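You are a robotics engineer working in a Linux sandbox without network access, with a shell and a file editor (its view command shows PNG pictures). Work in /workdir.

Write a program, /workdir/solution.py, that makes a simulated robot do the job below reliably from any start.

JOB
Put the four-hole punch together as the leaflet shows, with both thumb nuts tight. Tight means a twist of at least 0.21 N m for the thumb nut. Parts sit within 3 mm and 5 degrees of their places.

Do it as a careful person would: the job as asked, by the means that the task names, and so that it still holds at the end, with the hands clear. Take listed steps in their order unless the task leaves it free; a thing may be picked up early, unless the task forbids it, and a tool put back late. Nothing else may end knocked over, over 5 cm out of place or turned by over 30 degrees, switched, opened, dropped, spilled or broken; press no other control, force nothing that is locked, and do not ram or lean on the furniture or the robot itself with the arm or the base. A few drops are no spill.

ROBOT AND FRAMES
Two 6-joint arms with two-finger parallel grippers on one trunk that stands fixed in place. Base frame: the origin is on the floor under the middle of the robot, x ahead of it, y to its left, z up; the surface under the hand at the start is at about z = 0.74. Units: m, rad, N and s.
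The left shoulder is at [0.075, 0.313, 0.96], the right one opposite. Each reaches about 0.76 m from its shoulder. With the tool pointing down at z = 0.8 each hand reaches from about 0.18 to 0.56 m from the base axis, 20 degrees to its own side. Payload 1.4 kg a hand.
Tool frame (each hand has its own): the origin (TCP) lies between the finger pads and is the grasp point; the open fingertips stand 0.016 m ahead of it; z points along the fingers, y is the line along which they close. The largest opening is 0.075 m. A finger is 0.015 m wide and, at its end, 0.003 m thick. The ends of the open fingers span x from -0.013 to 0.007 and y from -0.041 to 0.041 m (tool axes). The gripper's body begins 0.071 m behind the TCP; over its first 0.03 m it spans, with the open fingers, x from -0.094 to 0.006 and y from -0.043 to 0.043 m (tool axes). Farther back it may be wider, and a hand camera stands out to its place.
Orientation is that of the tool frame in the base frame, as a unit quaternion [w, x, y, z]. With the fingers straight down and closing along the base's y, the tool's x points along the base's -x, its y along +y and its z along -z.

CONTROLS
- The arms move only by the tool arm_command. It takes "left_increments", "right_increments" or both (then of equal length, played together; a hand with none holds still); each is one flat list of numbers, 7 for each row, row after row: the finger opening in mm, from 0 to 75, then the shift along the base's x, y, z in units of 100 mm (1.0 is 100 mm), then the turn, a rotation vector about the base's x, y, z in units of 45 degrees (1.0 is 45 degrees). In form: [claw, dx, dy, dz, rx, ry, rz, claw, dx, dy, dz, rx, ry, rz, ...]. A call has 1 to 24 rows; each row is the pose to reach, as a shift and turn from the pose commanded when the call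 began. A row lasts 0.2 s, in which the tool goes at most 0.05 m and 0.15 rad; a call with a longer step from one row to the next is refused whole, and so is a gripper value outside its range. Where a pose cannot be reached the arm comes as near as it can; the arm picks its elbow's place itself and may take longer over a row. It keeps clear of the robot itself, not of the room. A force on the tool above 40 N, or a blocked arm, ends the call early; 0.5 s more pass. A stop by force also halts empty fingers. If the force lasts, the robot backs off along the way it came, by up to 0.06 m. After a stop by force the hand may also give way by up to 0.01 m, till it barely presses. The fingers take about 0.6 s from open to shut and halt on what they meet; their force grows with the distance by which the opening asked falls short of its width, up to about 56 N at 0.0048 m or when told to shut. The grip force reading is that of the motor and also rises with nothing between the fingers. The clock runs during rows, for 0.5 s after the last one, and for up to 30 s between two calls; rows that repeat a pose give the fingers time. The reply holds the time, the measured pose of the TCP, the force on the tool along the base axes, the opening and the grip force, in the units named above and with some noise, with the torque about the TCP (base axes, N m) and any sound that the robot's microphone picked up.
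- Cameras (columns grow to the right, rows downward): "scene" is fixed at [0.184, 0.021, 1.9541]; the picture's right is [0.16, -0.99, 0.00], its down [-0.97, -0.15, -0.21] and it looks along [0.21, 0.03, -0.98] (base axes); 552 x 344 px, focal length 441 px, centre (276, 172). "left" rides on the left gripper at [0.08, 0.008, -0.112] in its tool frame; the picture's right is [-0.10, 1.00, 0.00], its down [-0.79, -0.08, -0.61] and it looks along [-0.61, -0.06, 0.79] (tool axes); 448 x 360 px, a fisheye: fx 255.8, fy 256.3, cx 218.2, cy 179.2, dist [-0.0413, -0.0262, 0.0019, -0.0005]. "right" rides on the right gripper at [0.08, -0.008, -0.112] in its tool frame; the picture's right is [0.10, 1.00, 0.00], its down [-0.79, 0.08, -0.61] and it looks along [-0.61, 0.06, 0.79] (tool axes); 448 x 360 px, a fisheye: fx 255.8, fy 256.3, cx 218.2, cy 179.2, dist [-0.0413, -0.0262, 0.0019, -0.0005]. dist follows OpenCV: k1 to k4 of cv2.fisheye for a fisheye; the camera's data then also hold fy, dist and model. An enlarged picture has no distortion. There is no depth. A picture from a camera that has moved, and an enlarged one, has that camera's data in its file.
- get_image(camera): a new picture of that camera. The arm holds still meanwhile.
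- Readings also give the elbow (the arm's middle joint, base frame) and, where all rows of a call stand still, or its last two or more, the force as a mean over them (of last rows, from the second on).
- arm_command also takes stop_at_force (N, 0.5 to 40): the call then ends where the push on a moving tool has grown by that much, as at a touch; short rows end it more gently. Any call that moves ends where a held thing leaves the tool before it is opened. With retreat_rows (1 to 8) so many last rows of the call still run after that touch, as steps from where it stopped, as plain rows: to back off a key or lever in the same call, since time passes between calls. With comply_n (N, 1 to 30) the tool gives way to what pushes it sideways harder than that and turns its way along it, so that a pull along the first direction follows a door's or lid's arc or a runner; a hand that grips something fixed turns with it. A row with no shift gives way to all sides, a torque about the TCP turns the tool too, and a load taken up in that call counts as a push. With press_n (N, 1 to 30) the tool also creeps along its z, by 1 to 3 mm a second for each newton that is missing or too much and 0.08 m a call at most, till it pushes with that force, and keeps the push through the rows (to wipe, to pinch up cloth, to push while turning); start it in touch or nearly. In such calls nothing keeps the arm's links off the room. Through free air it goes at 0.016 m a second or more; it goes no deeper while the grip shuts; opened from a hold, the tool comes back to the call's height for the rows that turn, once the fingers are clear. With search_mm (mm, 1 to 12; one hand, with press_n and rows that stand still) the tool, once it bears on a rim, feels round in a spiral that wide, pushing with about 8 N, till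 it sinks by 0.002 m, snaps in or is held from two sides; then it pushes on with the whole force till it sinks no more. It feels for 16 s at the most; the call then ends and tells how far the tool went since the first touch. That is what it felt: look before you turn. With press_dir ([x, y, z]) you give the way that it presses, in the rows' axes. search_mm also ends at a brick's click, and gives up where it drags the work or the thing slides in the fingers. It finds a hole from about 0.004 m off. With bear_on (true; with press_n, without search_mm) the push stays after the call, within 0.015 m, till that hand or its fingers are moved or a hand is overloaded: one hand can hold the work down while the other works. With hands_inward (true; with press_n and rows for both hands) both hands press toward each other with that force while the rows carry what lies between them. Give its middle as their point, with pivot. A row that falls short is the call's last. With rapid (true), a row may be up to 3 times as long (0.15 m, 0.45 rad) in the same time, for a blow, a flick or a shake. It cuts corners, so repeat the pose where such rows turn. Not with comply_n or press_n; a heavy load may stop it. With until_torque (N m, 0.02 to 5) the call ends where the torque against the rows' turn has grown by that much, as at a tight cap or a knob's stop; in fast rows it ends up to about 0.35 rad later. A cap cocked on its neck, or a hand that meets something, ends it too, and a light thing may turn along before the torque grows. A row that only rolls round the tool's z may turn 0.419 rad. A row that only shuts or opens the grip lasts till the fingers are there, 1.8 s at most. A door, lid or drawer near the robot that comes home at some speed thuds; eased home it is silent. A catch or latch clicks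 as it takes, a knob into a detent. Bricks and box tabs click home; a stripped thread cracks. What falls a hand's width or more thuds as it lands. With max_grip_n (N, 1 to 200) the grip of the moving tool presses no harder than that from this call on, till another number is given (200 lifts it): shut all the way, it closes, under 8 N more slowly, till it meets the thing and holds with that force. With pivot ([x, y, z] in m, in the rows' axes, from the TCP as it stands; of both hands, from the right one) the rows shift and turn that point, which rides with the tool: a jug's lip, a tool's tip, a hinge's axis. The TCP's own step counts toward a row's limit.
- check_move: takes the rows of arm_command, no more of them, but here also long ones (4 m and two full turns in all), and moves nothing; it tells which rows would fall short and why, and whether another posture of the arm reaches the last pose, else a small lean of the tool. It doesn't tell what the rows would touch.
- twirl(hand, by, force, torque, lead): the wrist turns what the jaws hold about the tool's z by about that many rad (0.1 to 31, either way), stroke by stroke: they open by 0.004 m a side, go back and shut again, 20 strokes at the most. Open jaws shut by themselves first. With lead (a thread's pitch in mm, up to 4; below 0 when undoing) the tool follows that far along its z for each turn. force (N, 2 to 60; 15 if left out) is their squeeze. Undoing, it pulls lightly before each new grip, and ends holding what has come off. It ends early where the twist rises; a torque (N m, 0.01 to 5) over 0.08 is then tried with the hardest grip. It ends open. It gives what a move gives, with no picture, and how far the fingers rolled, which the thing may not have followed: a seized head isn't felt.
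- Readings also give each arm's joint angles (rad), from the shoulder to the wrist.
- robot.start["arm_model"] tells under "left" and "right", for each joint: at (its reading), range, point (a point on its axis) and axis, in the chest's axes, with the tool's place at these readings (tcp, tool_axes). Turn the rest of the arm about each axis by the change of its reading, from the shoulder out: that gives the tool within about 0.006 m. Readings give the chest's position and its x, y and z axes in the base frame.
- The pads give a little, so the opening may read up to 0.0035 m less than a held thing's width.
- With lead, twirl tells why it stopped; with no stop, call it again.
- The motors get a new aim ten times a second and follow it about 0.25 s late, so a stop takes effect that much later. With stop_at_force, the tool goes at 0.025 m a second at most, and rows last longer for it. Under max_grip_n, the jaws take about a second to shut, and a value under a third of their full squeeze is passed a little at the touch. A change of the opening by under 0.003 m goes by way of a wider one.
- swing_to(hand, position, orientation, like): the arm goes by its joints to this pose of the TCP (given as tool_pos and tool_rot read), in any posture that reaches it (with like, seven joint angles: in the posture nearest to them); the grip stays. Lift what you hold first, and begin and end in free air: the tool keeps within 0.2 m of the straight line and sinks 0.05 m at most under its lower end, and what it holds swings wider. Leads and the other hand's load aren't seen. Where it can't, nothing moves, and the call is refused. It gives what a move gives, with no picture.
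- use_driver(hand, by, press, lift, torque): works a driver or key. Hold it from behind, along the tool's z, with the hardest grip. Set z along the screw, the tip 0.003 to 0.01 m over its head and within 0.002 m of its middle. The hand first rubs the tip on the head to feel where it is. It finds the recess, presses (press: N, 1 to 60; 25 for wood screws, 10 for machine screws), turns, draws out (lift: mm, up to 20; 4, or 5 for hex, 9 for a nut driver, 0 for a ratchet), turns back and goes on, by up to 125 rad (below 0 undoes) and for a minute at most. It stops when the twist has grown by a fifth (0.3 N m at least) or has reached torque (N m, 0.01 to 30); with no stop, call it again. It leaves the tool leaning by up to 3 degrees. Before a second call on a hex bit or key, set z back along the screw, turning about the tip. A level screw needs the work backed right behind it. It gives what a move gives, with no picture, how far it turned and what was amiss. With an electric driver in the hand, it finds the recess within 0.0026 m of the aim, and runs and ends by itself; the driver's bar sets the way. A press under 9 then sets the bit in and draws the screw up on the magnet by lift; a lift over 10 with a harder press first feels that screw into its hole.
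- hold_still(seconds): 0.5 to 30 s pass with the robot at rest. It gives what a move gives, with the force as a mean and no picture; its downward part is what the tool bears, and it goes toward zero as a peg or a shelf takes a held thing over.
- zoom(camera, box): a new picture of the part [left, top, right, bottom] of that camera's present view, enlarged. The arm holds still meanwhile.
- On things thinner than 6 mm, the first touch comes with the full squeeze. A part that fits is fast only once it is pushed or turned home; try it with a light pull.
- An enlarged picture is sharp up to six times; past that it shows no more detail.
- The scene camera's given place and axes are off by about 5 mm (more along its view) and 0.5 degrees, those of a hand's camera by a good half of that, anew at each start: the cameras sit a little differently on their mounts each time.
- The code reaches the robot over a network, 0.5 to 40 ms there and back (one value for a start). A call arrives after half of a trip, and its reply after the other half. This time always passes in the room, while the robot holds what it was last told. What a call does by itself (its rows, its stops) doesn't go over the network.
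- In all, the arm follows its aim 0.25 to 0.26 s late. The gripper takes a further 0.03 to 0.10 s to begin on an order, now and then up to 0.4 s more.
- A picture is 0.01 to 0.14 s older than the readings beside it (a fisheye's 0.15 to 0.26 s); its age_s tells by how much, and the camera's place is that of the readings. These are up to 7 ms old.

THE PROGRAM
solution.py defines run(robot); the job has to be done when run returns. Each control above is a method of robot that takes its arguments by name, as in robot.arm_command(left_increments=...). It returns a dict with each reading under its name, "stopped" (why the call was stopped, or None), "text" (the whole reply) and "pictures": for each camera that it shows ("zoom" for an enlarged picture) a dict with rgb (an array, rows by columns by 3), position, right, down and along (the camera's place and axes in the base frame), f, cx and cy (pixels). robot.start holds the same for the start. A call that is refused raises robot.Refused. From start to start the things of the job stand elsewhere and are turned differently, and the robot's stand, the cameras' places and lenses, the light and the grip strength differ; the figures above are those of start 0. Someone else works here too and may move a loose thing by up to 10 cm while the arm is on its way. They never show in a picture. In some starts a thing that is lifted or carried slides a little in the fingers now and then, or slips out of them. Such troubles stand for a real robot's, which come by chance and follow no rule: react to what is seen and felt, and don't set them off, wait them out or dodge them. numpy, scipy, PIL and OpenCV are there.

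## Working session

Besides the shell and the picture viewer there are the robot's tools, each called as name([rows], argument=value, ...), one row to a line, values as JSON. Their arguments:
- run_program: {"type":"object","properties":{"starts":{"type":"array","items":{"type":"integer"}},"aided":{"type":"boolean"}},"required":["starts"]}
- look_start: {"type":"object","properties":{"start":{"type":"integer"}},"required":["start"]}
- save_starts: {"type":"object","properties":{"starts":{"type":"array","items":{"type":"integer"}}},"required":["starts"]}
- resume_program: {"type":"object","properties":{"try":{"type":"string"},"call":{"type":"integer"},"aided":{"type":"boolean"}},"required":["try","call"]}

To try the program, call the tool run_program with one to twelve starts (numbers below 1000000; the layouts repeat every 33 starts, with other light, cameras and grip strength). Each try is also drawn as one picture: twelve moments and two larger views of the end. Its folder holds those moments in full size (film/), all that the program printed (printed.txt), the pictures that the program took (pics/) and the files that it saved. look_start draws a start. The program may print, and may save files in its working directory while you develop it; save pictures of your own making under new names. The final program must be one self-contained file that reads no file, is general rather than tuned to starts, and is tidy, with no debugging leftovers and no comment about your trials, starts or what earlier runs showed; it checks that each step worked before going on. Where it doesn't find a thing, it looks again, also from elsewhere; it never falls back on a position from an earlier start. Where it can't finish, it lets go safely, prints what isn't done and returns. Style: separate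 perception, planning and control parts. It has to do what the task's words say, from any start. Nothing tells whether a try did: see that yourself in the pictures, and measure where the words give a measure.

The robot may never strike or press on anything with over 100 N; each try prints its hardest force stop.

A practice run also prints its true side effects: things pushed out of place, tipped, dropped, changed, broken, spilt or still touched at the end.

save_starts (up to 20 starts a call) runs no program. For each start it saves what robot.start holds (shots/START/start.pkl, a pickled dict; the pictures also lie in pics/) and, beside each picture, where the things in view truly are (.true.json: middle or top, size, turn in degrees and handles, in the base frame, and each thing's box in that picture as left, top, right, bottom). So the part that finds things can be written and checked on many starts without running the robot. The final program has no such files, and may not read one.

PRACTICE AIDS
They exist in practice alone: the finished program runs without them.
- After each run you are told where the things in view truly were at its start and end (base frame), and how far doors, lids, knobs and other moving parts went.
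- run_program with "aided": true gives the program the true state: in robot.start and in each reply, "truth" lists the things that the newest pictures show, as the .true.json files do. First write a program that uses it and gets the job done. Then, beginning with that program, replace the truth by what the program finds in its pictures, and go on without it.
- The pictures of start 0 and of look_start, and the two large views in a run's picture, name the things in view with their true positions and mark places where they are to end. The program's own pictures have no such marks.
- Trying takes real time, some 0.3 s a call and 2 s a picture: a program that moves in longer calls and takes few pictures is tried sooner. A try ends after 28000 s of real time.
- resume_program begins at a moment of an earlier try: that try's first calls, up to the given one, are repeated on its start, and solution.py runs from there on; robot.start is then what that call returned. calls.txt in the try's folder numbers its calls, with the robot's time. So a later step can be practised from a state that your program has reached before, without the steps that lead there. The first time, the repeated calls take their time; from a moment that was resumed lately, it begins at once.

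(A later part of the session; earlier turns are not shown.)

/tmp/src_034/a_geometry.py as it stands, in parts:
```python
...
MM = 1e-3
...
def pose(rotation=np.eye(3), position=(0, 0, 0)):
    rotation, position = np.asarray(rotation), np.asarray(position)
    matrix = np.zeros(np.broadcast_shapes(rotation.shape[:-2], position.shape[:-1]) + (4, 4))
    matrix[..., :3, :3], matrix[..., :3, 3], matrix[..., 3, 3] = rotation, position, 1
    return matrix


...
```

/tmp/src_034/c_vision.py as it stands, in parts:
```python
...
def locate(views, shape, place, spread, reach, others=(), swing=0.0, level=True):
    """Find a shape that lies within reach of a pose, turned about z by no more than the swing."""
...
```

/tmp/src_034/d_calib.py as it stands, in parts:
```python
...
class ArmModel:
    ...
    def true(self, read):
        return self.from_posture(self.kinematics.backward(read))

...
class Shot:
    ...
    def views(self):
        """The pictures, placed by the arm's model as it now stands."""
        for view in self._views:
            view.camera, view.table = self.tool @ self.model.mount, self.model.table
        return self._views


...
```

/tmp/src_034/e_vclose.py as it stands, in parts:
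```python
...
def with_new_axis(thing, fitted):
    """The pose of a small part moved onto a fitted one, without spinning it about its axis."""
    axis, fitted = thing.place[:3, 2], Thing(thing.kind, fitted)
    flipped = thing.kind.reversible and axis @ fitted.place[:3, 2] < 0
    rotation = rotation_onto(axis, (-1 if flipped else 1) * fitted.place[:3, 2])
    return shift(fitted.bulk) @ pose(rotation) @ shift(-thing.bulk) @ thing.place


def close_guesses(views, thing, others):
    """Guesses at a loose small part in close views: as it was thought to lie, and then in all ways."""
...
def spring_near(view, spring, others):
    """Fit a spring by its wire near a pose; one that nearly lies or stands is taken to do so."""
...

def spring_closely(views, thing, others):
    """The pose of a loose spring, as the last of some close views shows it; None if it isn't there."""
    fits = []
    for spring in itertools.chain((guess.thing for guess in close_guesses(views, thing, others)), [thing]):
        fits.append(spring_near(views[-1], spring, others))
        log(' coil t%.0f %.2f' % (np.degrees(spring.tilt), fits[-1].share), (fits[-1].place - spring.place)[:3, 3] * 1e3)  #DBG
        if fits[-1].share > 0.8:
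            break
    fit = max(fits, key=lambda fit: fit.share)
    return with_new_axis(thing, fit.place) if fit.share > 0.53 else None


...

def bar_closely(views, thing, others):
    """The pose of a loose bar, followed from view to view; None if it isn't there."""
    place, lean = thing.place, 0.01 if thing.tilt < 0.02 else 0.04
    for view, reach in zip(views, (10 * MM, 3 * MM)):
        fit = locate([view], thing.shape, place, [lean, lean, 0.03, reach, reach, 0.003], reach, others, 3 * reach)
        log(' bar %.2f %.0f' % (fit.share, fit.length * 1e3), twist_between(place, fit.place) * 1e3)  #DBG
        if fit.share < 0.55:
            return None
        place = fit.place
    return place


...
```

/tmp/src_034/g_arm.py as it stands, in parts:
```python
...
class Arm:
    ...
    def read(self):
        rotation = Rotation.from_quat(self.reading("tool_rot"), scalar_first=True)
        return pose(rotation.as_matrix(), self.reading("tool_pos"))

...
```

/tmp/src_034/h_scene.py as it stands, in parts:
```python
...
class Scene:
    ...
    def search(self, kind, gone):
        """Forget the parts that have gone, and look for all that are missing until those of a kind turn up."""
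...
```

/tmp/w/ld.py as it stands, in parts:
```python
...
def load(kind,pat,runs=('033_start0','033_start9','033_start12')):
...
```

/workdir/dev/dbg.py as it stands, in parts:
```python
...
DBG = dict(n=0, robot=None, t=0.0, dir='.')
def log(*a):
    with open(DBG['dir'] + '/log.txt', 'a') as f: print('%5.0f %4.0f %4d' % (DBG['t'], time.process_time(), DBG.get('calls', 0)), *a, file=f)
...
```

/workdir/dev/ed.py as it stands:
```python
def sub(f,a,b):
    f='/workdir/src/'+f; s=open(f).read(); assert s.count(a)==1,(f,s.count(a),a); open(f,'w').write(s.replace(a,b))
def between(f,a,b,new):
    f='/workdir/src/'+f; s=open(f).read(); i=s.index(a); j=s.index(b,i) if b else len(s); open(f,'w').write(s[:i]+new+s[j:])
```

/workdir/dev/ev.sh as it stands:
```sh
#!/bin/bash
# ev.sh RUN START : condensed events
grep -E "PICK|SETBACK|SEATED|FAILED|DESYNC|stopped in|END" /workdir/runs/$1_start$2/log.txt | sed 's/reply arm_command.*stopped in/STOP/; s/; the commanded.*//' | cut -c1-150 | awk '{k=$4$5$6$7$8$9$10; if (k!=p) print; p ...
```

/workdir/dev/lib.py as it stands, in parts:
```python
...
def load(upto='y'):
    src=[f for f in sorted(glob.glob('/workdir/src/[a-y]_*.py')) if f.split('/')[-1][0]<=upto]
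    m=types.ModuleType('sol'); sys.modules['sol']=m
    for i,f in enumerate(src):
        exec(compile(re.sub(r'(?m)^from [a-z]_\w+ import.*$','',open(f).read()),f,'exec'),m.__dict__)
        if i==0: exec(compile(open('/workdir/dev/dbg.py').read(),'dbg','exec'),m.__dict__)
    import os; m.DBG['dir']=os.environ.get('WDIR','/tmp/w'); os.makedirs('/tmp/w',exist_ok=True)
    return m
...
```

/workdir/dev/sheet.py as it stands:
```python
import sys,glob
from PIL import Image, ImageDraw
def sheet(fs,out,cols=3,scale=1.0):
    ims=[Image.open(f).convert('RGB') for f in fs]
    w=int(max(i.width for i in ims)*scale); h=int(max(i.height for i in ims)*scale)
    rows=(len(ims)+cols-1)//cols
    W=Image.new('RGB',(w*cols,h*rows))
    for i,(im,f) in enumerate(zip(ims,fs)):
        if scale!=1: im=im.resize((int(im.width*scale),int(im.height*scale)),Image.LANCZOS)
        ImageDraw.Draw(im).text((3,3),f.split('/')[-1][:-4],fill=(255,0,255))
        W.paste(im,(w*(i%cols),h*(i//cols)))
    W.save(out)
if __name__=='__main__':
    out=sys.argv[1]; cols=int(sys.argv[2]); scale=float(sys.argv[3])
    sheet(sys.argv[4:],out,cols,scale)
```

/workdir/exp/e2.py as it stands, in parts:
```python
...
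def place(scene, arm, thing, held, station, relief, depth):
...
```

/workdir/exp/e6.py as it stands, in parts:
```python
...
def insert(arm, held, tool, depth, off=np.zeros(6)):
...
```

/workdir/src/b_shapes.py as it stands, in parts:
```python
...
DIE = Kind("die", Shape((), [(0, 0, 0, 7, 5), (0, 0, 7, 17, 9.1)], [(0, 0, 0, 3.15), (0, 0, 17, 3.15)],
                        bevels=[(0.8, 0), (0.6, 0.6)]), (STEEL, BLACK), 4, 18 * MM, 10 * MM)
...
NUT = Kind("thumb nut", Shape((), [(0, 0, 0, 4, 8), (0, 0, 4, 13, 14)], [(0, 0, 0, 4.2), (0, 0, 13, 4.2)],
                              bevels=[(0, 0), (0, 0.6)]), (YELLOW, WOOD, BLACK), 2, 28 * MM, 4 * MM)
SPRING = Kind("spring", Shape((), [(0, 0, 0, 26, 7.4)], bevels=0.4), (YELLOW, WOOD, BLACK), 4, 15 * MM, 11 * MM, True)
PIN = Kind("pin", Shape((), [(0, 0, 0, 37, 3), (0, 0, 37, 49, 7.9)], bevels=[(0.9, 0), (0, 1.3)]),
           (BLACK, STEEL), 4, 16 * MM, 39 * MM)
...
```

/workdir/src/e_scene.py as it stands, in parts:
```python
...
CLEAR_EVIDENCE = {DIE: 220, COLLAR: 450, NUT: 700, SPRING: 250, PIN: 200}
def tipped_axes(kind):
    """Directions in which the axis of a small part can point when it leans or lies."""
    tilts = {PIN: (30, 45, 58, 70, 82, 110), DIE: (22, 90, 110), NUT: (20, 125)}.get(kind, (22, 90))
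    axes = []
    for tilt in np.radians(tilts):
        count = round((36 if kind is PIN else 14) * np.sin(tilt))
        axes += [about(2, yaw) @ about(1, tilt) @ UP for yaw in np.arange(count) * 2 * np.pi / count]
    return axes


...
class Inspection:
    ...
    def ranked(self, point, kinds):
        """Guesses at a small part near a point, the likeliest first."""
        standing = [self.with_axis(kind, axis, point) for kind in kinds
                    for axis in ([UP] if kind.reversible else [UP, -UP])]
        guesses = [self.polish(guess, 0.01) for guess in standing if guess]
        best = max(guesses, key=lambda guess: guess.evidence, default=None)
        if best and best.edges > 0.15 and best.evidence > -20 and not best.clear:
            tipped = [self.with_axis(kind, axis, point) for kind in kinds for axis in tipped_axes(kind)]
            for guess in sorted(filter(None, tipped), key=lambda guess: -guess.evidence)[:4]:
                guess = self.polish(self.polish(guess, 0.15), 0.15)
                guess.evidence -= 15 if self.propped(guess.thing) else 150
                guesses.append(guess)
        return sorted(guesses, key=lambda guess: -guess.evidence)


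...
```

View /tmp/w/a.png

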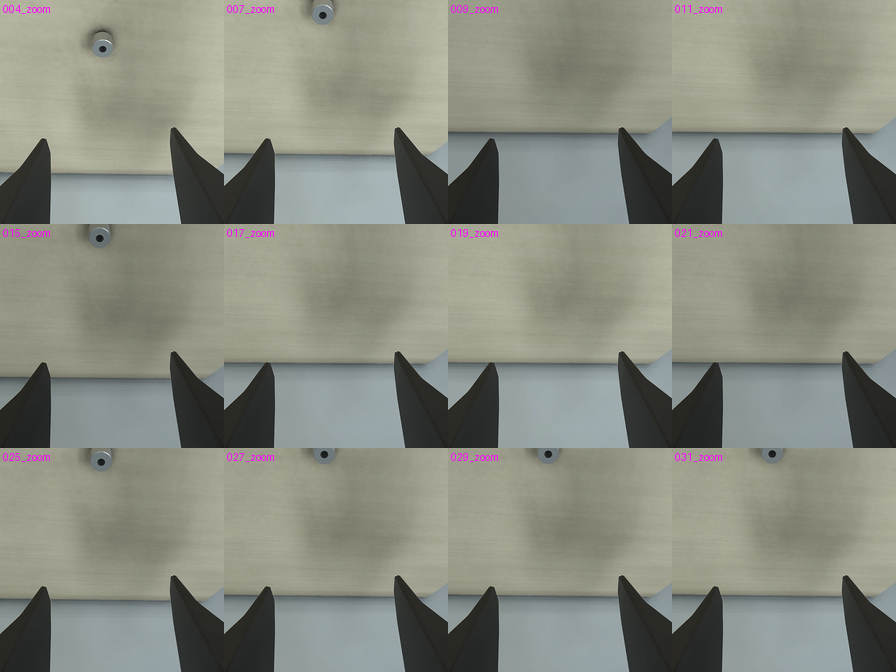

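```bash
cd /workdir; cat > /tmp/w/he.py <<'E'
import re,glob,numpy as np
for f in sorted(glob.glob('runs/03[345]_start*/log.txt')):
    L=open(f).read().split('\n'); E=[]; kind=''
    for i,l in enumerate(L):
        if 'PICK' in l: kind=l.split('PICK')[1][:22]
        m=re.search(r' held .*truth \[(.*?)\].* err \[(.*?)\]',l)
        if m:
            e=np.array(m.group(2).split(),float)
            if 13<np.linalg.norm(e)<60: print(f[5:-8],l[:16],kind,e, L[i-1][16:70] if 'LAG' in L[i-1] else '')
E
python3 /tmp/w/he.py | cut -c1-170 | head -50; grep -c LAG runs/035_start*/log.txt | tr '\n' ' '; python3 dev/sheet.py /tmp/w/a.png 4 0.4 $(ls runs/036_start7/pics/*zoom*.png | tail -12)
```

```text
033_start0   700   64  435   spring left [475.3 34 [ 7.8 -5.5 -9.4] LAG [-19.   30.7 -34.4  34.    1.9  16.5] elbow 1.07
033_start0   707   64  441   spring left [475.3 34 [ 9.  -6.9 -9.7] LAG [-16.3  12.  -43.1  45.7   3.3  13.6] elbow 1.01
033_start0   710   65  443   spring left [475.3 34 [  5.2 -13.2 -10. ] LAG [-17.5  32.7 -49.6  45.5  -0.2   9.6] elbow 1.24
033_start0  1221  117  939   spring left [642.8 11 [ 16.2 -10.   -9.4] 
033_start0  1223  117  941   spring left [642.8 11 [  8.9 -10.2  -5.6] 
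033_start0  1249  118  953   spring left [642.8 11 [ 10.  -10.1  -5.4] 
033_start0  1257  118  959   spring left [642.8 11 [ 7.8 -8.9 -6.3] 
033_start0  1259  118  961   spring left [642.8 11 [  9.7 -17.   -7.9] 
033_start12  1927  177 1377   spring left [645.9 31 [10.  -6.6 -5.1] 
033_start12  2286  235 1665   spring right [365.9 1 [ 9.5 19.2 -1.2] 
033_start12  2288  235 1669   spring right [365.9 1 [ 8.6 20.  -1.1] 
033_start12  2292  236 1671   spring right [365.9 1 [-2.4 25.7 -2. ] 
033_start12  2449  243 1780   spring right [316.4 - [-0.7  7.7 11.8] 
033_start12  2500  244 1803   spring right [316.4 - [-0.9  8.9 11.2] 
033_start12  3108  302 2359   spring right [545.2   [ 5.4 20.5 -5.9] 
033_start9  1224   84  752   spring left [553.8  4 [ 9.4 -9.4 -5.4] 
033_start9  1250   84  764   spring left [553.8  4 [  9.4 -10.9  -6.1] 
033_start9  1276   84  776   spring left [553.8  4 [  8.8 -10.   -5.5] 
033_start9  1302   85  788   spring left [553.8  4 [ 11.4 -12.9  -9. ] 
033_start9  1309   85  794   spring left [553.8  4 [ 13.2 -12.6  -7.7] 
033_start9  1312   86  796   spring left [553.8  4 [ 15.4 -21.6 -11. ] 
033_start9  1470  102  969   spring right [331.4   [  4.1  -7.3 -13. ] 
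033_start9  1477  103  975   spring right [331.4   [  3.9  -6.7 -12.5] 
033_start9  1480  103  977   spring right [331.4   [ 10.5  -0.5 -11.8] 
034_start0  1317  104  725   pin right [ 484.3 -28 [ 5.  -2.1 19.3] 
034_start0  1332  105  734   pin right [ 484.3 -28 [ 4.5 -1.9 21.7] 
034_start0  1334  105  736   pin right [ 484.3 -28 [ 5.1 -0.8 12.4] 
035_start7   447   61  423   die left [617.4  49.6 [-33.7  14.1 -35.8] LAG [ -1.5 -35.7  12.4 -18.4   6.2  -0.2] elbow 1.34
runs/035_start1/log.txt:4 runs/035_start10/log.txt:25 runs/035_start11/log.txt:11 runs/035_start14/log.txt:33 runs/035_start16/log.txt:4 runs/035_start17/log.txt:15 runs/035_start2/log.txt:9 runs/035_start3/log.txt:9 runs/035_start4/log.txt:7 runs/035_start6/log.txt:1 runs/035_start7/log.txt:17 runs/035_start8/log.txt:22 
```

View /tmp/w/a.png

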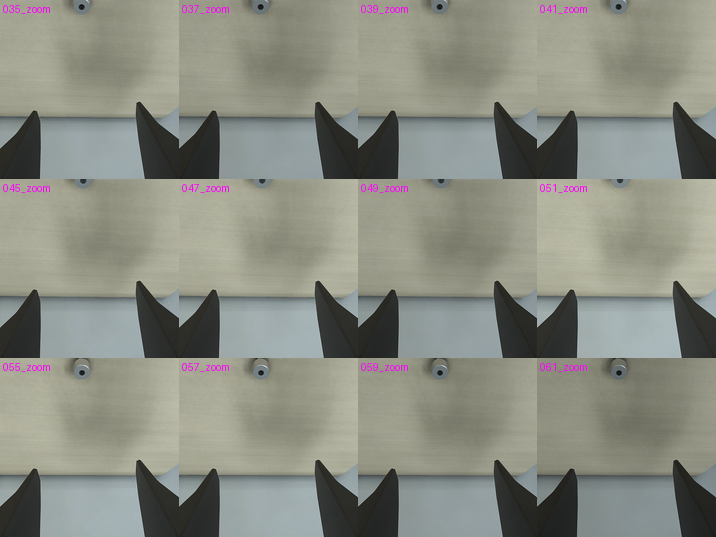

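```bash
cd /workdir; dev/ev.sh 035 1 | tail -32; grep -n "thing thumb" runs/035_start1/log.txt; awk '$3>=380' runs/035_start1/log.txt | grep -E "PICK thumb|close|identify| fit |delta|closed|held|found" | cut -c1-200 | head -70
```

```text
   67   34  108 PICK die left [254.4 303.7 748.5] tilt 0 cost 1.0 pitch 0 elbow 2.31 final
  148   35  134 PICK die left [411.3 352.  748.8] tilt 0 cost 2.2 pitch 7 elbow 1.62 final
  211   36  163 PICK die right [571.7  -2.1 748.7] tilt 0 cost 4.1 pitch 30 elbow 0.74 final
  219   37  168 SETBACK the die has gone from its place
  253   44  220 PICK die right [502.2 -17.6 748.6] tilt 0 cost 1.2 pitch 0 elbow 0.70 final
  313   45  248 PICK die left [452.7 372.8 748.9] tilt 0 cost 11.2 pitch 52 elbow 2.19 final
  371   46  277 PICK paper bed right [364.   80.8 749.2] tilt 0 cost 6.5 pitch 0 elbow 0.46 final
  442   48  317 PICK collar right [413.7  18.1 749. ] tilt 0 cost 2.2 pitch 0 elbow 1.01 final
  486   49  340 PICK collar left [397.7 139.7 749. ] tilt 0 cost 3.9 pitch 0 elbow 1.48 final
  547   50  367 PICK guide bar right [ 359.9 -350.1  748. ] tilt 0 cost 0.5 pitch 0 elbow 1.80 final
  607   55  403 PICK thumb nut right [ 525.9 -668.4  749.7] tilt 0 cost 6.7 pitch 38 elbow 1.00 relay
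  636   57  419 PICK thumb nut right [ 358.  -304.   746.5] tilt 0 cost 0.8 pitch 0 elbow 1.83 final
  815   58  493   STOP row 6 (right hand): the torque grew by the amount asked
  846   60  525 PICK thumb nut right [ 358.5 -585.6  756.4] tilt 136 cost 26.1 pitch 41 elbow 2.10 relay
  881   63  542 PICK thumb nut right [390.  58. 754.] tilt 90 cost 19.1 pitch 53 elbow 1.47 relay
  887   63  546 SETBACK the thumb nut has gone from its place
  928   69  600 PICK thumb nut left [416.   56.9 747.6] tilt 180 cost 26.8 pitch 38 elbow 1.44 relay
  948   70  607 SETBACK the fingers missed the thumb nut
  992   74  660 PICK thumb nut right [414.9  56.4 746.5] tilt 0 cost 13.6 pitch 0 elbow 0.81 final
 1000   76  665 SETBACK the thumb nut lies differently
 1005   77  668 PICK thumb nut right [417.5  60.4 746.3] tilt 180 cost 27.2 pitch 53 elbow 1.81 relay
 1021   79  675 SETBACK the fingers missed the thumb nut
 1072   85  730 PICK thumb nut right [415.3  63.3 752.6] tilt 180 cost 27.3 pitch 38 elbow 1.32 relay
 1090   86  738 SETBACK the fingers missed the thumb nut
 1142   92  793 PICK thumb nut right [413.6  57.4 745.7] tilt 0 cost 13.9 pitch 0 elbow 0.74 final
 1152   93  798 SETBACK the thumb nut lies differently
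 1157   95  801 PICK thumb nut right [410.7  68.1 746.9] tilt 180 cost 27.7 pitch 52 elbow 1.22 relay
 1176   97  809 SETBACK the fingers missed the thumb nut
 1253  105  913 SETBACK no thumb nut is within reach
 1395  117 1112 FAILED a thumb nut isn't found
 1402  117 1113 END peak 217
47:   67   33  108 thing thumb nut [ 525.9 -668.4  749.7] yaw 0 tilt 0
48:   67   33  108 thing thumb nut [ 358.5 -585.6  756.4] yaw 11 tilt 136
  571   51  381  held [-1.2  0.1 10.8] [  0.1 -13.    1.2  -0.4   0.1   0.5] 0.98 no truth
  577   51  385  held [-1.5  0.2 11.3] [-0.2  1.5 -1.1  0.1  0.  -0.1] 0.99 no truth
  579   51  387  held [-1.4  0.3 11.3] [  0.1 -13.3  -0.9  -0.   -0.   -0.1] 0.99 no truth
  592   51  391  held [-1.3  0.2 11.2] [ 0.  -3.2  0.8 -0.1  0.   0.1] 1.00 no truth
  594   51  393  held [-1.5  0.3 11.3] [-0.2  5.3 -0.7  0.2 -0.  -0.1] 0.99 no truth
  597   52  395  held [-1.3  0.2 11.2] [ 0.1 -4.9 -0.4  0.   0.  -0.1] 1.00 no truth
  599   52  397  held [-1.3  0.2 11. ] [ 0.2 -6.1  0.5 -0.1  0.   0.2] 1.00 no truth
  607   55  403 PICK thumb nut right [ 525.9 -668.4  749.7] tilt 0 cost 6.7 pitch 38 elbow 1.00 relay
  615   55  407  close 957 c0.90 e0.76 [0.  5.8 0.  0. ]
  615   55  407  fit 0.82 [-4.6 -4.5  0.   0.9 -1.  -0.8]
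  615   55  407  delta [ 2.9 13.1 -0.  -1.1 -5.  -4.3] no truth
  623   55  410  closed 0.0262 50.0 miss [ 5.6 -1.5  1.9  1.3  0.1  1.9]
  624   55  412  held [ 2.2  0.  13.4] [  2.2 -22.1  -6.6  -2.5   0.3   2.6] 0.98 no truth
  629   55  414  held [-0.2  0.4 15.9] [-0.2  0.8  0.5  0.1 -0.1 -0.2] 0.97 no truth
  636   57  419 PICK thumb nut right [ 358.  -304.   746.5] tilt 0 cost 0.8 pitch 0 elbow 1.83 final
  642   57  423  close 953 c0.88 e0.75 [  0.  -13.4   0.  -14. ]
  642   57  423  fit 0.80 [-6.8  1.  -0.  -1.3 -0.1 -1.7]
  642   57  423  delta [-1.9 -0.7 -0.  -8.1 -2.2 -0.7] no truth
  650   57  426  closed 0.0257 50.2 miss [-0.6 -2.9 -0.4  1.9  0.3  1.5]
  651   57  428  held [-1.9 -0.  12. ] [-0.7 -3.4 -0.  -1.4  0.2  2.1] 0.91 no truth
  656   57  430  held [-3.3  0.2 14.1] [ 0.6 -1.3  0.   0.1 -0.  -0.1] 0.85 no truth
  682   58  440  held [-3.2  0.2 13.9] [ 0.9  0.6  0.  -0.   0.1  0. ] 0.87 no truth
  846   60  525 PICK thumb nut right [ 358.5 -585.6  756.4] tilt 136 cost 26.1 pitch 41 elbow 2.10 relay
  855   61  529  close 473 c0.64 e0.64 [ 0.   0.   0.  -6.1]
  855   62  529  identify t133 473 c0.64 e0.64
  855   62  529  fit 0.48 [-5.4 -0.1  0.1  0.6  0.9 -0.4]
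  855   62  529  delta [39.8  7.3  5.6 -0.3 -1.2 -4.3] no truth
  864   62  532  closed 0.0268 50.0 miss [-4.6  7.4  1.1  2.2  2.2  0.7]
  866   62  534  held [ 3.7  0.  10.7] [  -0.2 -167.9  -22.6   -2.8    0.4    2.1] 0.71 no truth
  873   62  537  held [ 0.7  0.2 13.8] [ 0.3  7.4 -3.7 -0.5  0.2  0.7] 0.60 no truth
  881   63  542 PICK thumb nut right [390.  58. 754.] tilt 90 cost 19.1 pitch 53 elbow 1.47 relay
  887   63  546  close -282 c-0.03 e0.19 [-16.8 -11.2 -18.3   0. ]
  887   63  546  identify t180 -252 c-0.04 e0.16
  928   67  600 found thumb nut [416.   56.9 747.6] tilt 180 no truth
  928   69  600 PICK thumb nut left [416.   56.9 747.6] tilt 180 cost 26.8 pitch 38 elbow 1.44 relay
  940   69  604  close 227 c0.19 e0.47 [ 0.   0.   0.  -6.9]
  940   70  604  identify t180 227 c0.19 e0.47
  940   70  604  fit 0.32 [ 0.4  0.2  0.   0.3  0.2 -0.1]
  940   70  604  delta [ 0.9  0.3  0.  -5.5  2.1 -1.5] no truth
  948   70  607  closed 0.0125 50.0 miss [ 4.4  6.2 -1.  -1.4  1.7 -0.4]
  983   73  659 found thumb nut [414.9  56.4 746.5] tilt 0 no truth
  992   74  660 PICK thumb nut right [414.9  56.4 746.5] tilt 0 cost 13.6 pitch 0 elbow 0.81 final
 1000   74  665  close 380 c0.43 e0.43 [0.  0.  0.  6.9]
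 1000   76  665  identify t180 447 c0.48 e0.46
 1000   76  665  fit 0.34 [ 1.   1.3  0.   0.2 -0.2 -0. ]
 1000   76  665  delta [-2425.   1994.7     0.9     2.6     3.9    12.7] no truth
 1005   77  668 PICK thumb nut right [417.5  60.4 746.3] tilt 180 cost 27.2 pitch 53 elbow 1.81 relay
 1012   78  672  close 350 c0.54 e0.37 [0. 0. 0. 0.]
 1012   79  672  identify t180 354 c0.54 e0.37
 1012   79  672  fit 0.32 [ 3.  -5.1  0.  -0.8 -1.   1. ]
 1012   79  672  delta [ 1.8 -4.5 -0.   0.8  5.3  3.7] no truth
 1021   79  675  closed 0.0126 49.8 miss [-2.5 -6.   1.1  1.5  1.1 -0.2]
 1061   83  729 found thumb nut [415.3  63.3 752.6] tilt 180 no truth
 1072   85  730 PICK thumb nut right [415.3  63.3 752.6] tilt 180 cost 27.3 pitch 38 elbow 1.32 relay
 1082   85  735  close 136 c0.08 e0.44 [0. 0. 0. 0.]
 1082   86  735  identify t180 136 c0.08 e0.44
 1090   86  738  closed 0.0126 50.5 miss [-5.2 12.1  5.8  1.4  0.4 -0. ]
 1133   91  792 found thumb nut [413.6  57.4 745.7] tilt 0 no truth
 1142   92  793 PICK thumb nut right [413.6  57.4 745.7] tilt 0 cost 13.9 pitch 0 elbow 0.74 final
 1152   92  798  close 223 c0.20 e0.45 [ 0.   6.7 -6.9  0. ]
 1152   93  798  identify t180 335 c0.31 e0.47
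 1152   93  798  fit 0.37 [-2.2 -0.3  0.   0.4  0.7  0.3]
 1152   93  798  delta [-2204.  -2234.8    -1.1    -2.9    10.7    14.2] no truth
 1157   95  801 PICK thumb nut right [410.7  68.1 746.9] tilt 180 cost 27.7 pitch 52 elbow 1.22 relay
 1167   96  806  close 346 c0.53 e0.38 [0.  0.  0.  5.8]
 1167   97  806  identify t180 353 c0.54 e0.39
 1167   97  806  fit 0.29 [ 1.4  2.8 -0.  -0.9  0.6 -0.1]
 1167   97  806  delta [-3.2 -3.1 -0.   3.4 -7.5  4.3] no truth
 1176   97  809  closed 0.0127 50.3 miss [-8.8 -4.6  3.7  2.1  3.3  2.2]
 1395  117 1112 FAILED a thumb nut isn't found
```

```bash
cd /workdir; ls runs/035_start1/dbg/*.jpg | tail -14 | tr '\n' ' '; python3 dev/sheet.py /tmp/w/a.png 3 0.55 $(ls runs/035_start1/dbg/*.jpg | tail -11)
```

```text
runs/035_start1/dbg/0083_ref.jpg runs/035_start1/dbg/0084_ref.jpg runs/035_start1/dbg/0085_ref.jpg runs/035_start1/dbg/0086_done.jpg runs/035_start1/dbg/0087_pre.jpg runs/035_start1/dbg/0088_held.jpg runs/035_start1/dbg/0089_held.jpg runs/035_start1/dbg/0090_pre.jpg runs/035_start1/dbg/0092_pre.jpg runs/035_start1/dbg/0094_pre.jpg runs/035_start1/dbg/0095_pre.jpg runs/035_start1/dbg/0097_pre.jpg runs/035_start1/dbg/0099_pre.jpg runs/035_start1/dbg/0100_pre.jpg 
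```

View /tmp/w/a.png

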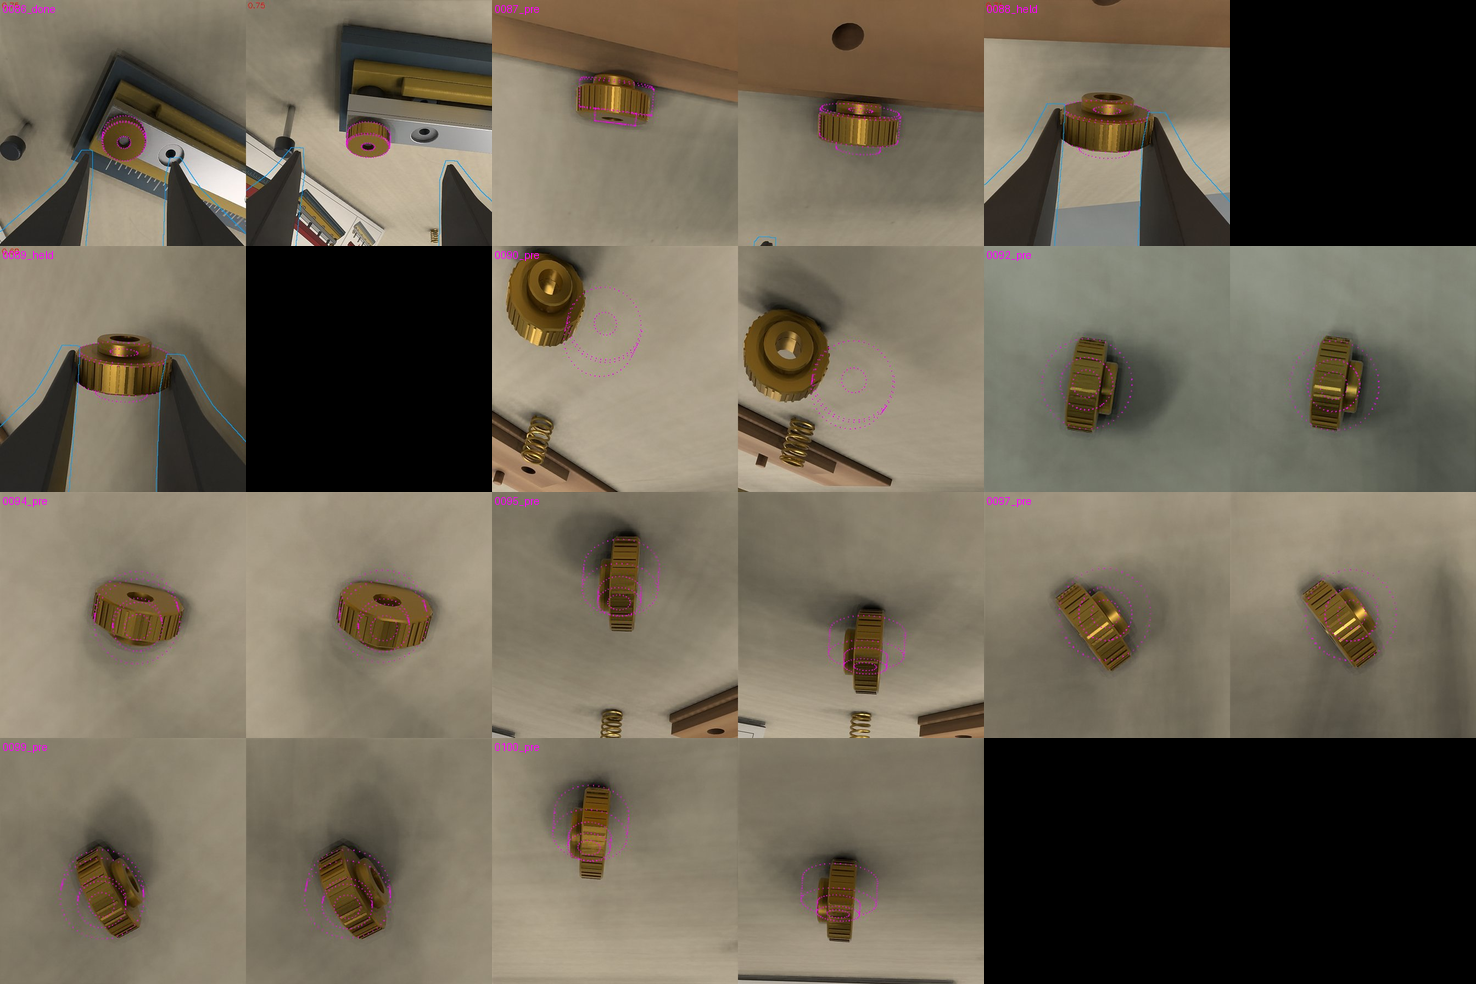

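```bash
cd /workdir; ls shots | tr '\n' ' '; ls shots/1 shots/1/pics; cat > /tmp/w/tl.py <<'E'
import json,glob,collections
R=collections.defaultdict(dict)
for f in glob.glob('shots/*/**/*.true.json',recursive=True)+glob.glob('runs/0*/pics/*.true.json'):
    s=f.split('/')[1]; D=json.load(open(f)); T=D if isinstance(D,list) else D.get('things',D)
    for t in T:
        if t.get('tilt',0)>5: R[t['name']][(s,round(t['centre'][0],2),round(t['centre'][1],2))]=(t['tilt'],round(t['centre'][2],3))
for k,v in R.items(): print(k,sorted((b[0],b[1],a[0]) for a,b in v.items()))
E
python3 /tmp/w/tl.py | cut -c1-1500; grep -h "thing " runs/03[345]*/log.txt | grep -v "tilt 0$" | awk '{print $5,$6,$NF}' | sed 's/\[.* / /' | sort | uniq -c | tr '\n' ';'
```

```text
0 1 10 11 12 13 14 15 16 17 18 19 2 3 4 5 6 7 8 9 shots/1:
pics
start.pkl

shots/1/pics:
000_left.json
000_left.png
000_left.true.json
000_right.json
000_right.png
000_right.true.json
000_scene.json
000_scene.png
000_scene.true.json
punch die [(90, 0.749, '2'), (99, 0.75, '16')]
spacer collar [(23, 0.75, '13'), (23, 0.75, '18')]
punch pin [(57, 0.755, '0'), (73, 0.75, '0'), (180, 0.764, '0'), (180, 0.764, '10')]
return spring [(90, 0.747, '18')]
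      6 arm_command  one'];      1 collar  2;      1 die  113;      1 die  85;     18 leaflet  29;      3 pin  180;      1 pin  59;      1 pin  60;      1 pin  73;      1 pin  81;      2 the left one;      8 the spring seat;      1 thumb nut 136;      1 thumb nut 17;      1 thumb nut 27;      1 thumb nut 3;      1 thumb nut 34;
```

```bash
cd /workdir; cat > /tmp/w/pk.py <<'E'
import re,glob,numpy as np,collections
R=collections.defaultdict(list)
for f in sorted(glob.glob('runs/03[45]_start*/log.txt')):
    L=open(f).read().split('\n'); cur=None
    for l in L:
        if 'PICK' in l: cur=dict(kind=re.search(r'PICK (.*?) (left|right)',l).group(1),s=f[5:-8],call=l[11:15],tilt=int(re.search(r'tilt (\d+)',l).group(1)))
        elif cur is None: continue
        elif '  fit ' in l: cur['fit']=float(l.split('fit')[1].split()[0])
        elif ' close ' in l: cur['ev']=l.split('close')[1].split('[')[0]
        elif ' held ' in l and 'fit' in cur: cur['held']=float(re.search(r'\] (\d\.\d\d)',l).group(1)); R[cur['kind']].append(cur); cur=None
        elif 'SETBACK' in l and 'fit' in cur: cur['held']=-1; cur['why']=l[-20:]; R[cur['kind']].append(cur); cur=None
for k,v in R.items():
    ok=[c['fit'] for c in v if c['held']>0]; print(k,len(ok),np.percentile(ok,[0,5,25,50,75]))
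    for c in v:
        if c['fit']<0.6 or c['held']<0.7: print('   ',c)
E
python3 /tmp/w/pk.py | cut -c1-170
```

```text
die 62 [0.65   0.7625 0.8725 0.91   0.93  ]
    {'kind': 'die', 's': '035_start16', 'call': ' 182', 'tilt': 113, 'ev': ' 318 c0.43 e0.63 ', 'fit': 0.69, 'held': -1, 'why': 'die lies differently'}
    {'kind': 'die', 's': '035_start2', 'call': ' 207', 'tilt': 0, 'ev': ' 365 c0.63 e0.60 ', 'fit': 0.84, 'held': -1, 'why': 'ngers missed the die'}
    {'kind': 'die', 's': '035_start6', 'call': ' 181', 'tilt': 0, 'ev': ' 85 c0.33 e0.32 ', 'fit': 0.0, 'held': -1, 'why': 'ngers missed the die'}
    {'kind': 'die', 's': '035_start6', 'call': ' 250', 'tilt': 82, 'ev': ' 391 c0.39 e0.67 ', 'fit': 0.75, 'held': -1, 'why': 'die lies differently'}
collar 27 [0.81  0.816 0.86  0.88  0.9  ]
    {'kind': 'collar', 's': '035_start17', 'call': ' 443', 'tilt': 0, 'ev': ' 727 c0.89 e0.67 ', 'fit': 0.83, 'held': -1, 'why': 'llar is within reach'}
    {'kind': 'collar', 's': '035_start17', 'call': ' 502', 'tilt': 0, 'ev': ' 553 c0.82 e0.61 ', 'fit': 0.4, 'held': -1, 'why': 'rs missed the collar'}
    {'kind': 'collar', 's': '035_start17', 'call': ' 561', 'tilt': 0, 'ev': ' 584 c0.80 e0.63 ', 'fit': 0.85, 'held': -1, 'why': 'llar is within reach'}
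    {'kind': 'collar', 's': '035_start17', 'call': ' 620', 'tilt': 0, 'ev': ' 620 c0.84 e0.66 ', 'fit': 0.87, 'held': -1, 'why': 'llar is within reach'}
    {'kind': 'collar', 's': '035_start17', 'call': ' 679', 'tilt': 0, 'ev': ' 611 c0.82 e0.66 ', 'fit': 0.89, 'held': -1, 'why': 'llar is within reach'}
thumb nut 49 [0.39  0.722 0.8   0.82  0.85 ]
    {'kind': 'thumb nut', 's': '035_start1', 'call': ' 525', 'tilt': 136, 'ev': ' 473 c0.64 e0.64 ', 'fit': 0.48, 'held': 0.71}
    {'kind': 'thumb nut', 's': '035_start1', 'call': ' 600', 'tilt': 180, 'ev': ' 227 c0.19 e0.47 ', 'fit': 0.32, 'held': -1, 'why': 'missed the thumb nut'}
    {'kind': 'thumb nut', 's': '035_start1', 'call': ' 660', 'tilt': 0, 'ev': ' 380 c0.43 e0.43 ', 'fit': 0.34, 'held': -1, 'why': 'nut lies differently'}
    {'kind': 'thumb nut', 's': '035_start1', 'call': ' 668', 'tilt': 180, 'ev': ' 350 c0.54 e0.37 ', 'fit': 0.32, 'held': -1, 'why': 'missed the thumb nut'}
    {'kind': 'thumb nut', 's': '035_start1', 'call': ' 793', 'tilt': 0, 'ev': ' 223 c0.20 e0.45 ', 'fit': 0.37, 'held': -1, 'why': 'nut lies differently'}
    {'kind': 'thumb nut', 's': '035_start1', 'call': ' 801', 'tilt': 180, 'ev': ' 346 c0.53 e0.38 ', 'fit': 0.29, 'held': -1, 'why': 'missed the thumb nut'}
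    {'kind': 'thumb nut', 's': '035_start11', 'call': ' 469', 'tilt': 0, 'ev': ' 126 c0.62 e0.47 ', 'fit': 0.2, 'held': -1, 'why': 'missed the thumb nut'}
    {'kind': 'thumb nut', 's': '035_start2', 'call': ' 522', 'tilt': 17, 'ev': ' 1017 c0.90 e0.73 ', 'fit': 0.71, 'held': -1, 'why': 'nut lies differently'}
    {'kind': 'thumb nut', 's': '035_start2', 'call': ' 529', 'tilt': 30, 'ev': ' 404 c0.45 e0.72 ', 'fit': 0.51, 'held': -1, 'why': 'nut lies differently'}
    {'kind': 'thumb nut', 's': '035_start2', 'call': ' 536', 'tilt': 0, 'ev': ' 906 c0.88 e0.66 ', 'fit': 0.39, 'held': 0.92}
pin 46 [0.46   0.6775 0.7725 0.82   0.85  ]
    {'kind': 'pin', 's': '035_start10', 'call': ' 867', 'tilt': 0, 'ev': ' 338 c0.62 e0.70 ', 'fit': 0.46, 'held': 0.56}
```

```bash
cd /workdir; cp -r src /tmp/src_035; cat dev/lib.py | head -20; python3 - <<'E'
import sys; sys.path.insert(0,'/workdir/dev')
from ed import *
sub('e_scene.py','''    tilts = {PIN: (30, 45, 58, 70, 82, 110), DIE: (22, 90, 110), NUT: (20, 125)}.get(kind, (22, 90))''',
'''    tilts = {PIN: (30, 45, 58, 70, 82, 110), DIE: (22, 50, 90, 110, 150), NUT: (20, 42, 90, 138, 160)}.get(kind, (22, 50, 90))''')
sub('e_scene.py','''key=lambda guess: -guess.evidence)[:4]:''','''key=lambda guess: -guess.evidence)[:6]:''')
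between('e_vclose.py','def spring_closely','def bar_closely','''def part_near(view, part, others):
    """Fit a small part in a view, near a pose."""
    if part.kind is SPRING:
        return spring_near(view, part, others)
    lean = 0.01 if abs(part.place[2, 2]) > 0.995 else 0.05
    return locate([view], part.shape, part.place, [lean, lean, 0.01, 0.003, 0.003, 0.001], 3 * MM, others)


def small_part_closely(views, thing, others):
    """The pose of a loose small part, as the last of some close views shows it; None if it isn't there."""
    for some in (views, views[-1:]):
        fits, spring = [], thing.kind is SPRING
        for guess in close_guesses(some, thing, others):
            if spring or guess.plausible:
                fit = part_near(views[-1], guess.thing, others)
                fits.append((fit.share + (0 if spring else 0.1 * guess.evidence / CLEAR_EVIDENCE[thing.kind]), fit))
                log('  close', len(some), 't%.0f %.0f c%.2f e%.2f fit %.2f' % (np.degrees(guess.thing.tilt), guess.evidence, guess.colour, guess.edges, fit.share))  #DBG
                if fit.share > (0.8 if spring else 0.72) and (spring or guess.clear):
                    break
        _, fit = max(fits + [(0, part_near(views[-1], thing, others))] * spring, key=lambda pair: pair[0], default=(0, None))
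        if fit and fit.share > 0.54:
            return with_new_axis(thing, fit.place)
    return None


''')
E
sed -n '/^def refine/,/^def locate_coil/p' src/c_vision.py
```

```text
import sys,glob,re,types
def load(upto='y'):
    src=[f for f in sorted(glob.glob('/workdir/src/[a-y]_*.py')) if f.split('/')[-1][0]<=upto]
    m=types.ModuleType('sol'); sys.modules['sol']=m
    for i,f in enumerate(src):
        exec(compile(re.sub(r'(?m)^from [a-z]_\w+ import.*$','',open(f).read()),f,'exec'),m.__dict__)
        if i==0: exec(compile(open('/workdir/dev/dbg.py').read(),'dbg','exec'),m.__dict__)
    import os; m.DBG['dir']=os.environ.get('WDIR','/tmp/w'); os.makedirs('/tmp/w',exist_ok=True)
    return m
load()
def refine(views, shape, place, spread, reach, others=(), expected=None):
    """Fit a shape's pose to the edges that lie within reach of it.

    The spread holds the standard deviations, in turn and shift, of the pose around the expected one,
    or else is the inverse of their covariance.
    """
    expected = place if expected is None else expected
    prior = spread if np.ndim(spread) == 2 else np.diag(1 / np.square(spread))
    fit = Fit(place, np.zeros((6, 6)), 0.0, 0.0)
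    for part in (1, 0.6, 0.35, 0.2, 0):
        rows = []
        for view in views:
            trace = Trace.of(view, shape, fit.place, others)
            if len(trace.points):
                size = view.pixel_size(trace.points.mean(0))
                span = max(2.0, 0.3 * MM / size, part * reach / size)
                offsets, strengths = view.nearest_edges(trace.pixels, trace.normals, span)
                gradient = trace.gradient()
                trust = np.clip(strengths / view.faint - 0.7, 0, 2) / 2
                rows.append(np.c_[np.cross(trace.points - fit.place[:3, 3], gradient), gradient, offsets,
                                  trust, trace.lengths, np.full(len(trust), span), np.full(len(trust), size)])
        if not rows:
            break
        rows = np.vstack(rows)
        jacobian, (offsets, trust, lengths, spans, sizes) = rows[:, :6], rows[:, 6:].T
        worth = trust * lengths / np.maximum(8, 3 * MM / sizes) / np.maximum(1, 0.15 * MM / sizes) ** 2
        pull = prior @ twist_between(fit.place, expected)
        twist = np.zeros(6)
        for softness in (1.0, 0.5, 0.3, 0.25, 0.25):
            errors = offsets - jacobian @ twist
            weights = worth / (1 + (errors / np.maximum(0.7, softness * spans)) ** 2)
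            information = jacobian.T @ (jacobian * weights[:, None])
            twist = np.linalg.solve(information + prior, jacobian.T @ (weights * offsets) + pull)
        found = (trust > 0.15) & (np.abs(errors) < np.maximum(1.2, 0.35 * MM / sizes))
        fit = Fit(twisted(fit.place, twist), information, lengths @ found / lengths.sum(), lengths @ sizes)
    return fit


def locate(views, shape, place, spread, reach, others=(), swing=0.0, level=True):
    """Find a shape that lies within reach of a pose, turned about z by no more than the swing."""
    while reach > 2.5 * MM:
        step = reach / 5
        shifts = np.arange(-5, 6) * step
        count = int(np.ceil(swing * 0.12 / step))
        twists = grid([0], [0], np.linspace(-swing, swing, 2 * count + 1), shifts, shifts, [0] if level else shifts)
        scores = edge_scores(views, shape, place, twists, step, others)
        scores *= 1 - 0.03 * np.sum(twists[:, 3:] ** 2, 1) / reach ** 2
        place = twisted(place, twists[scores.argmax()])
        reach, swing = 1.1 * step, swing / max(count, 1)
    return refine(views, shape, place, spread, max(reach, 2 * MM), others)


def locate_coil(views, place, spread, shifts, others=()):
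```

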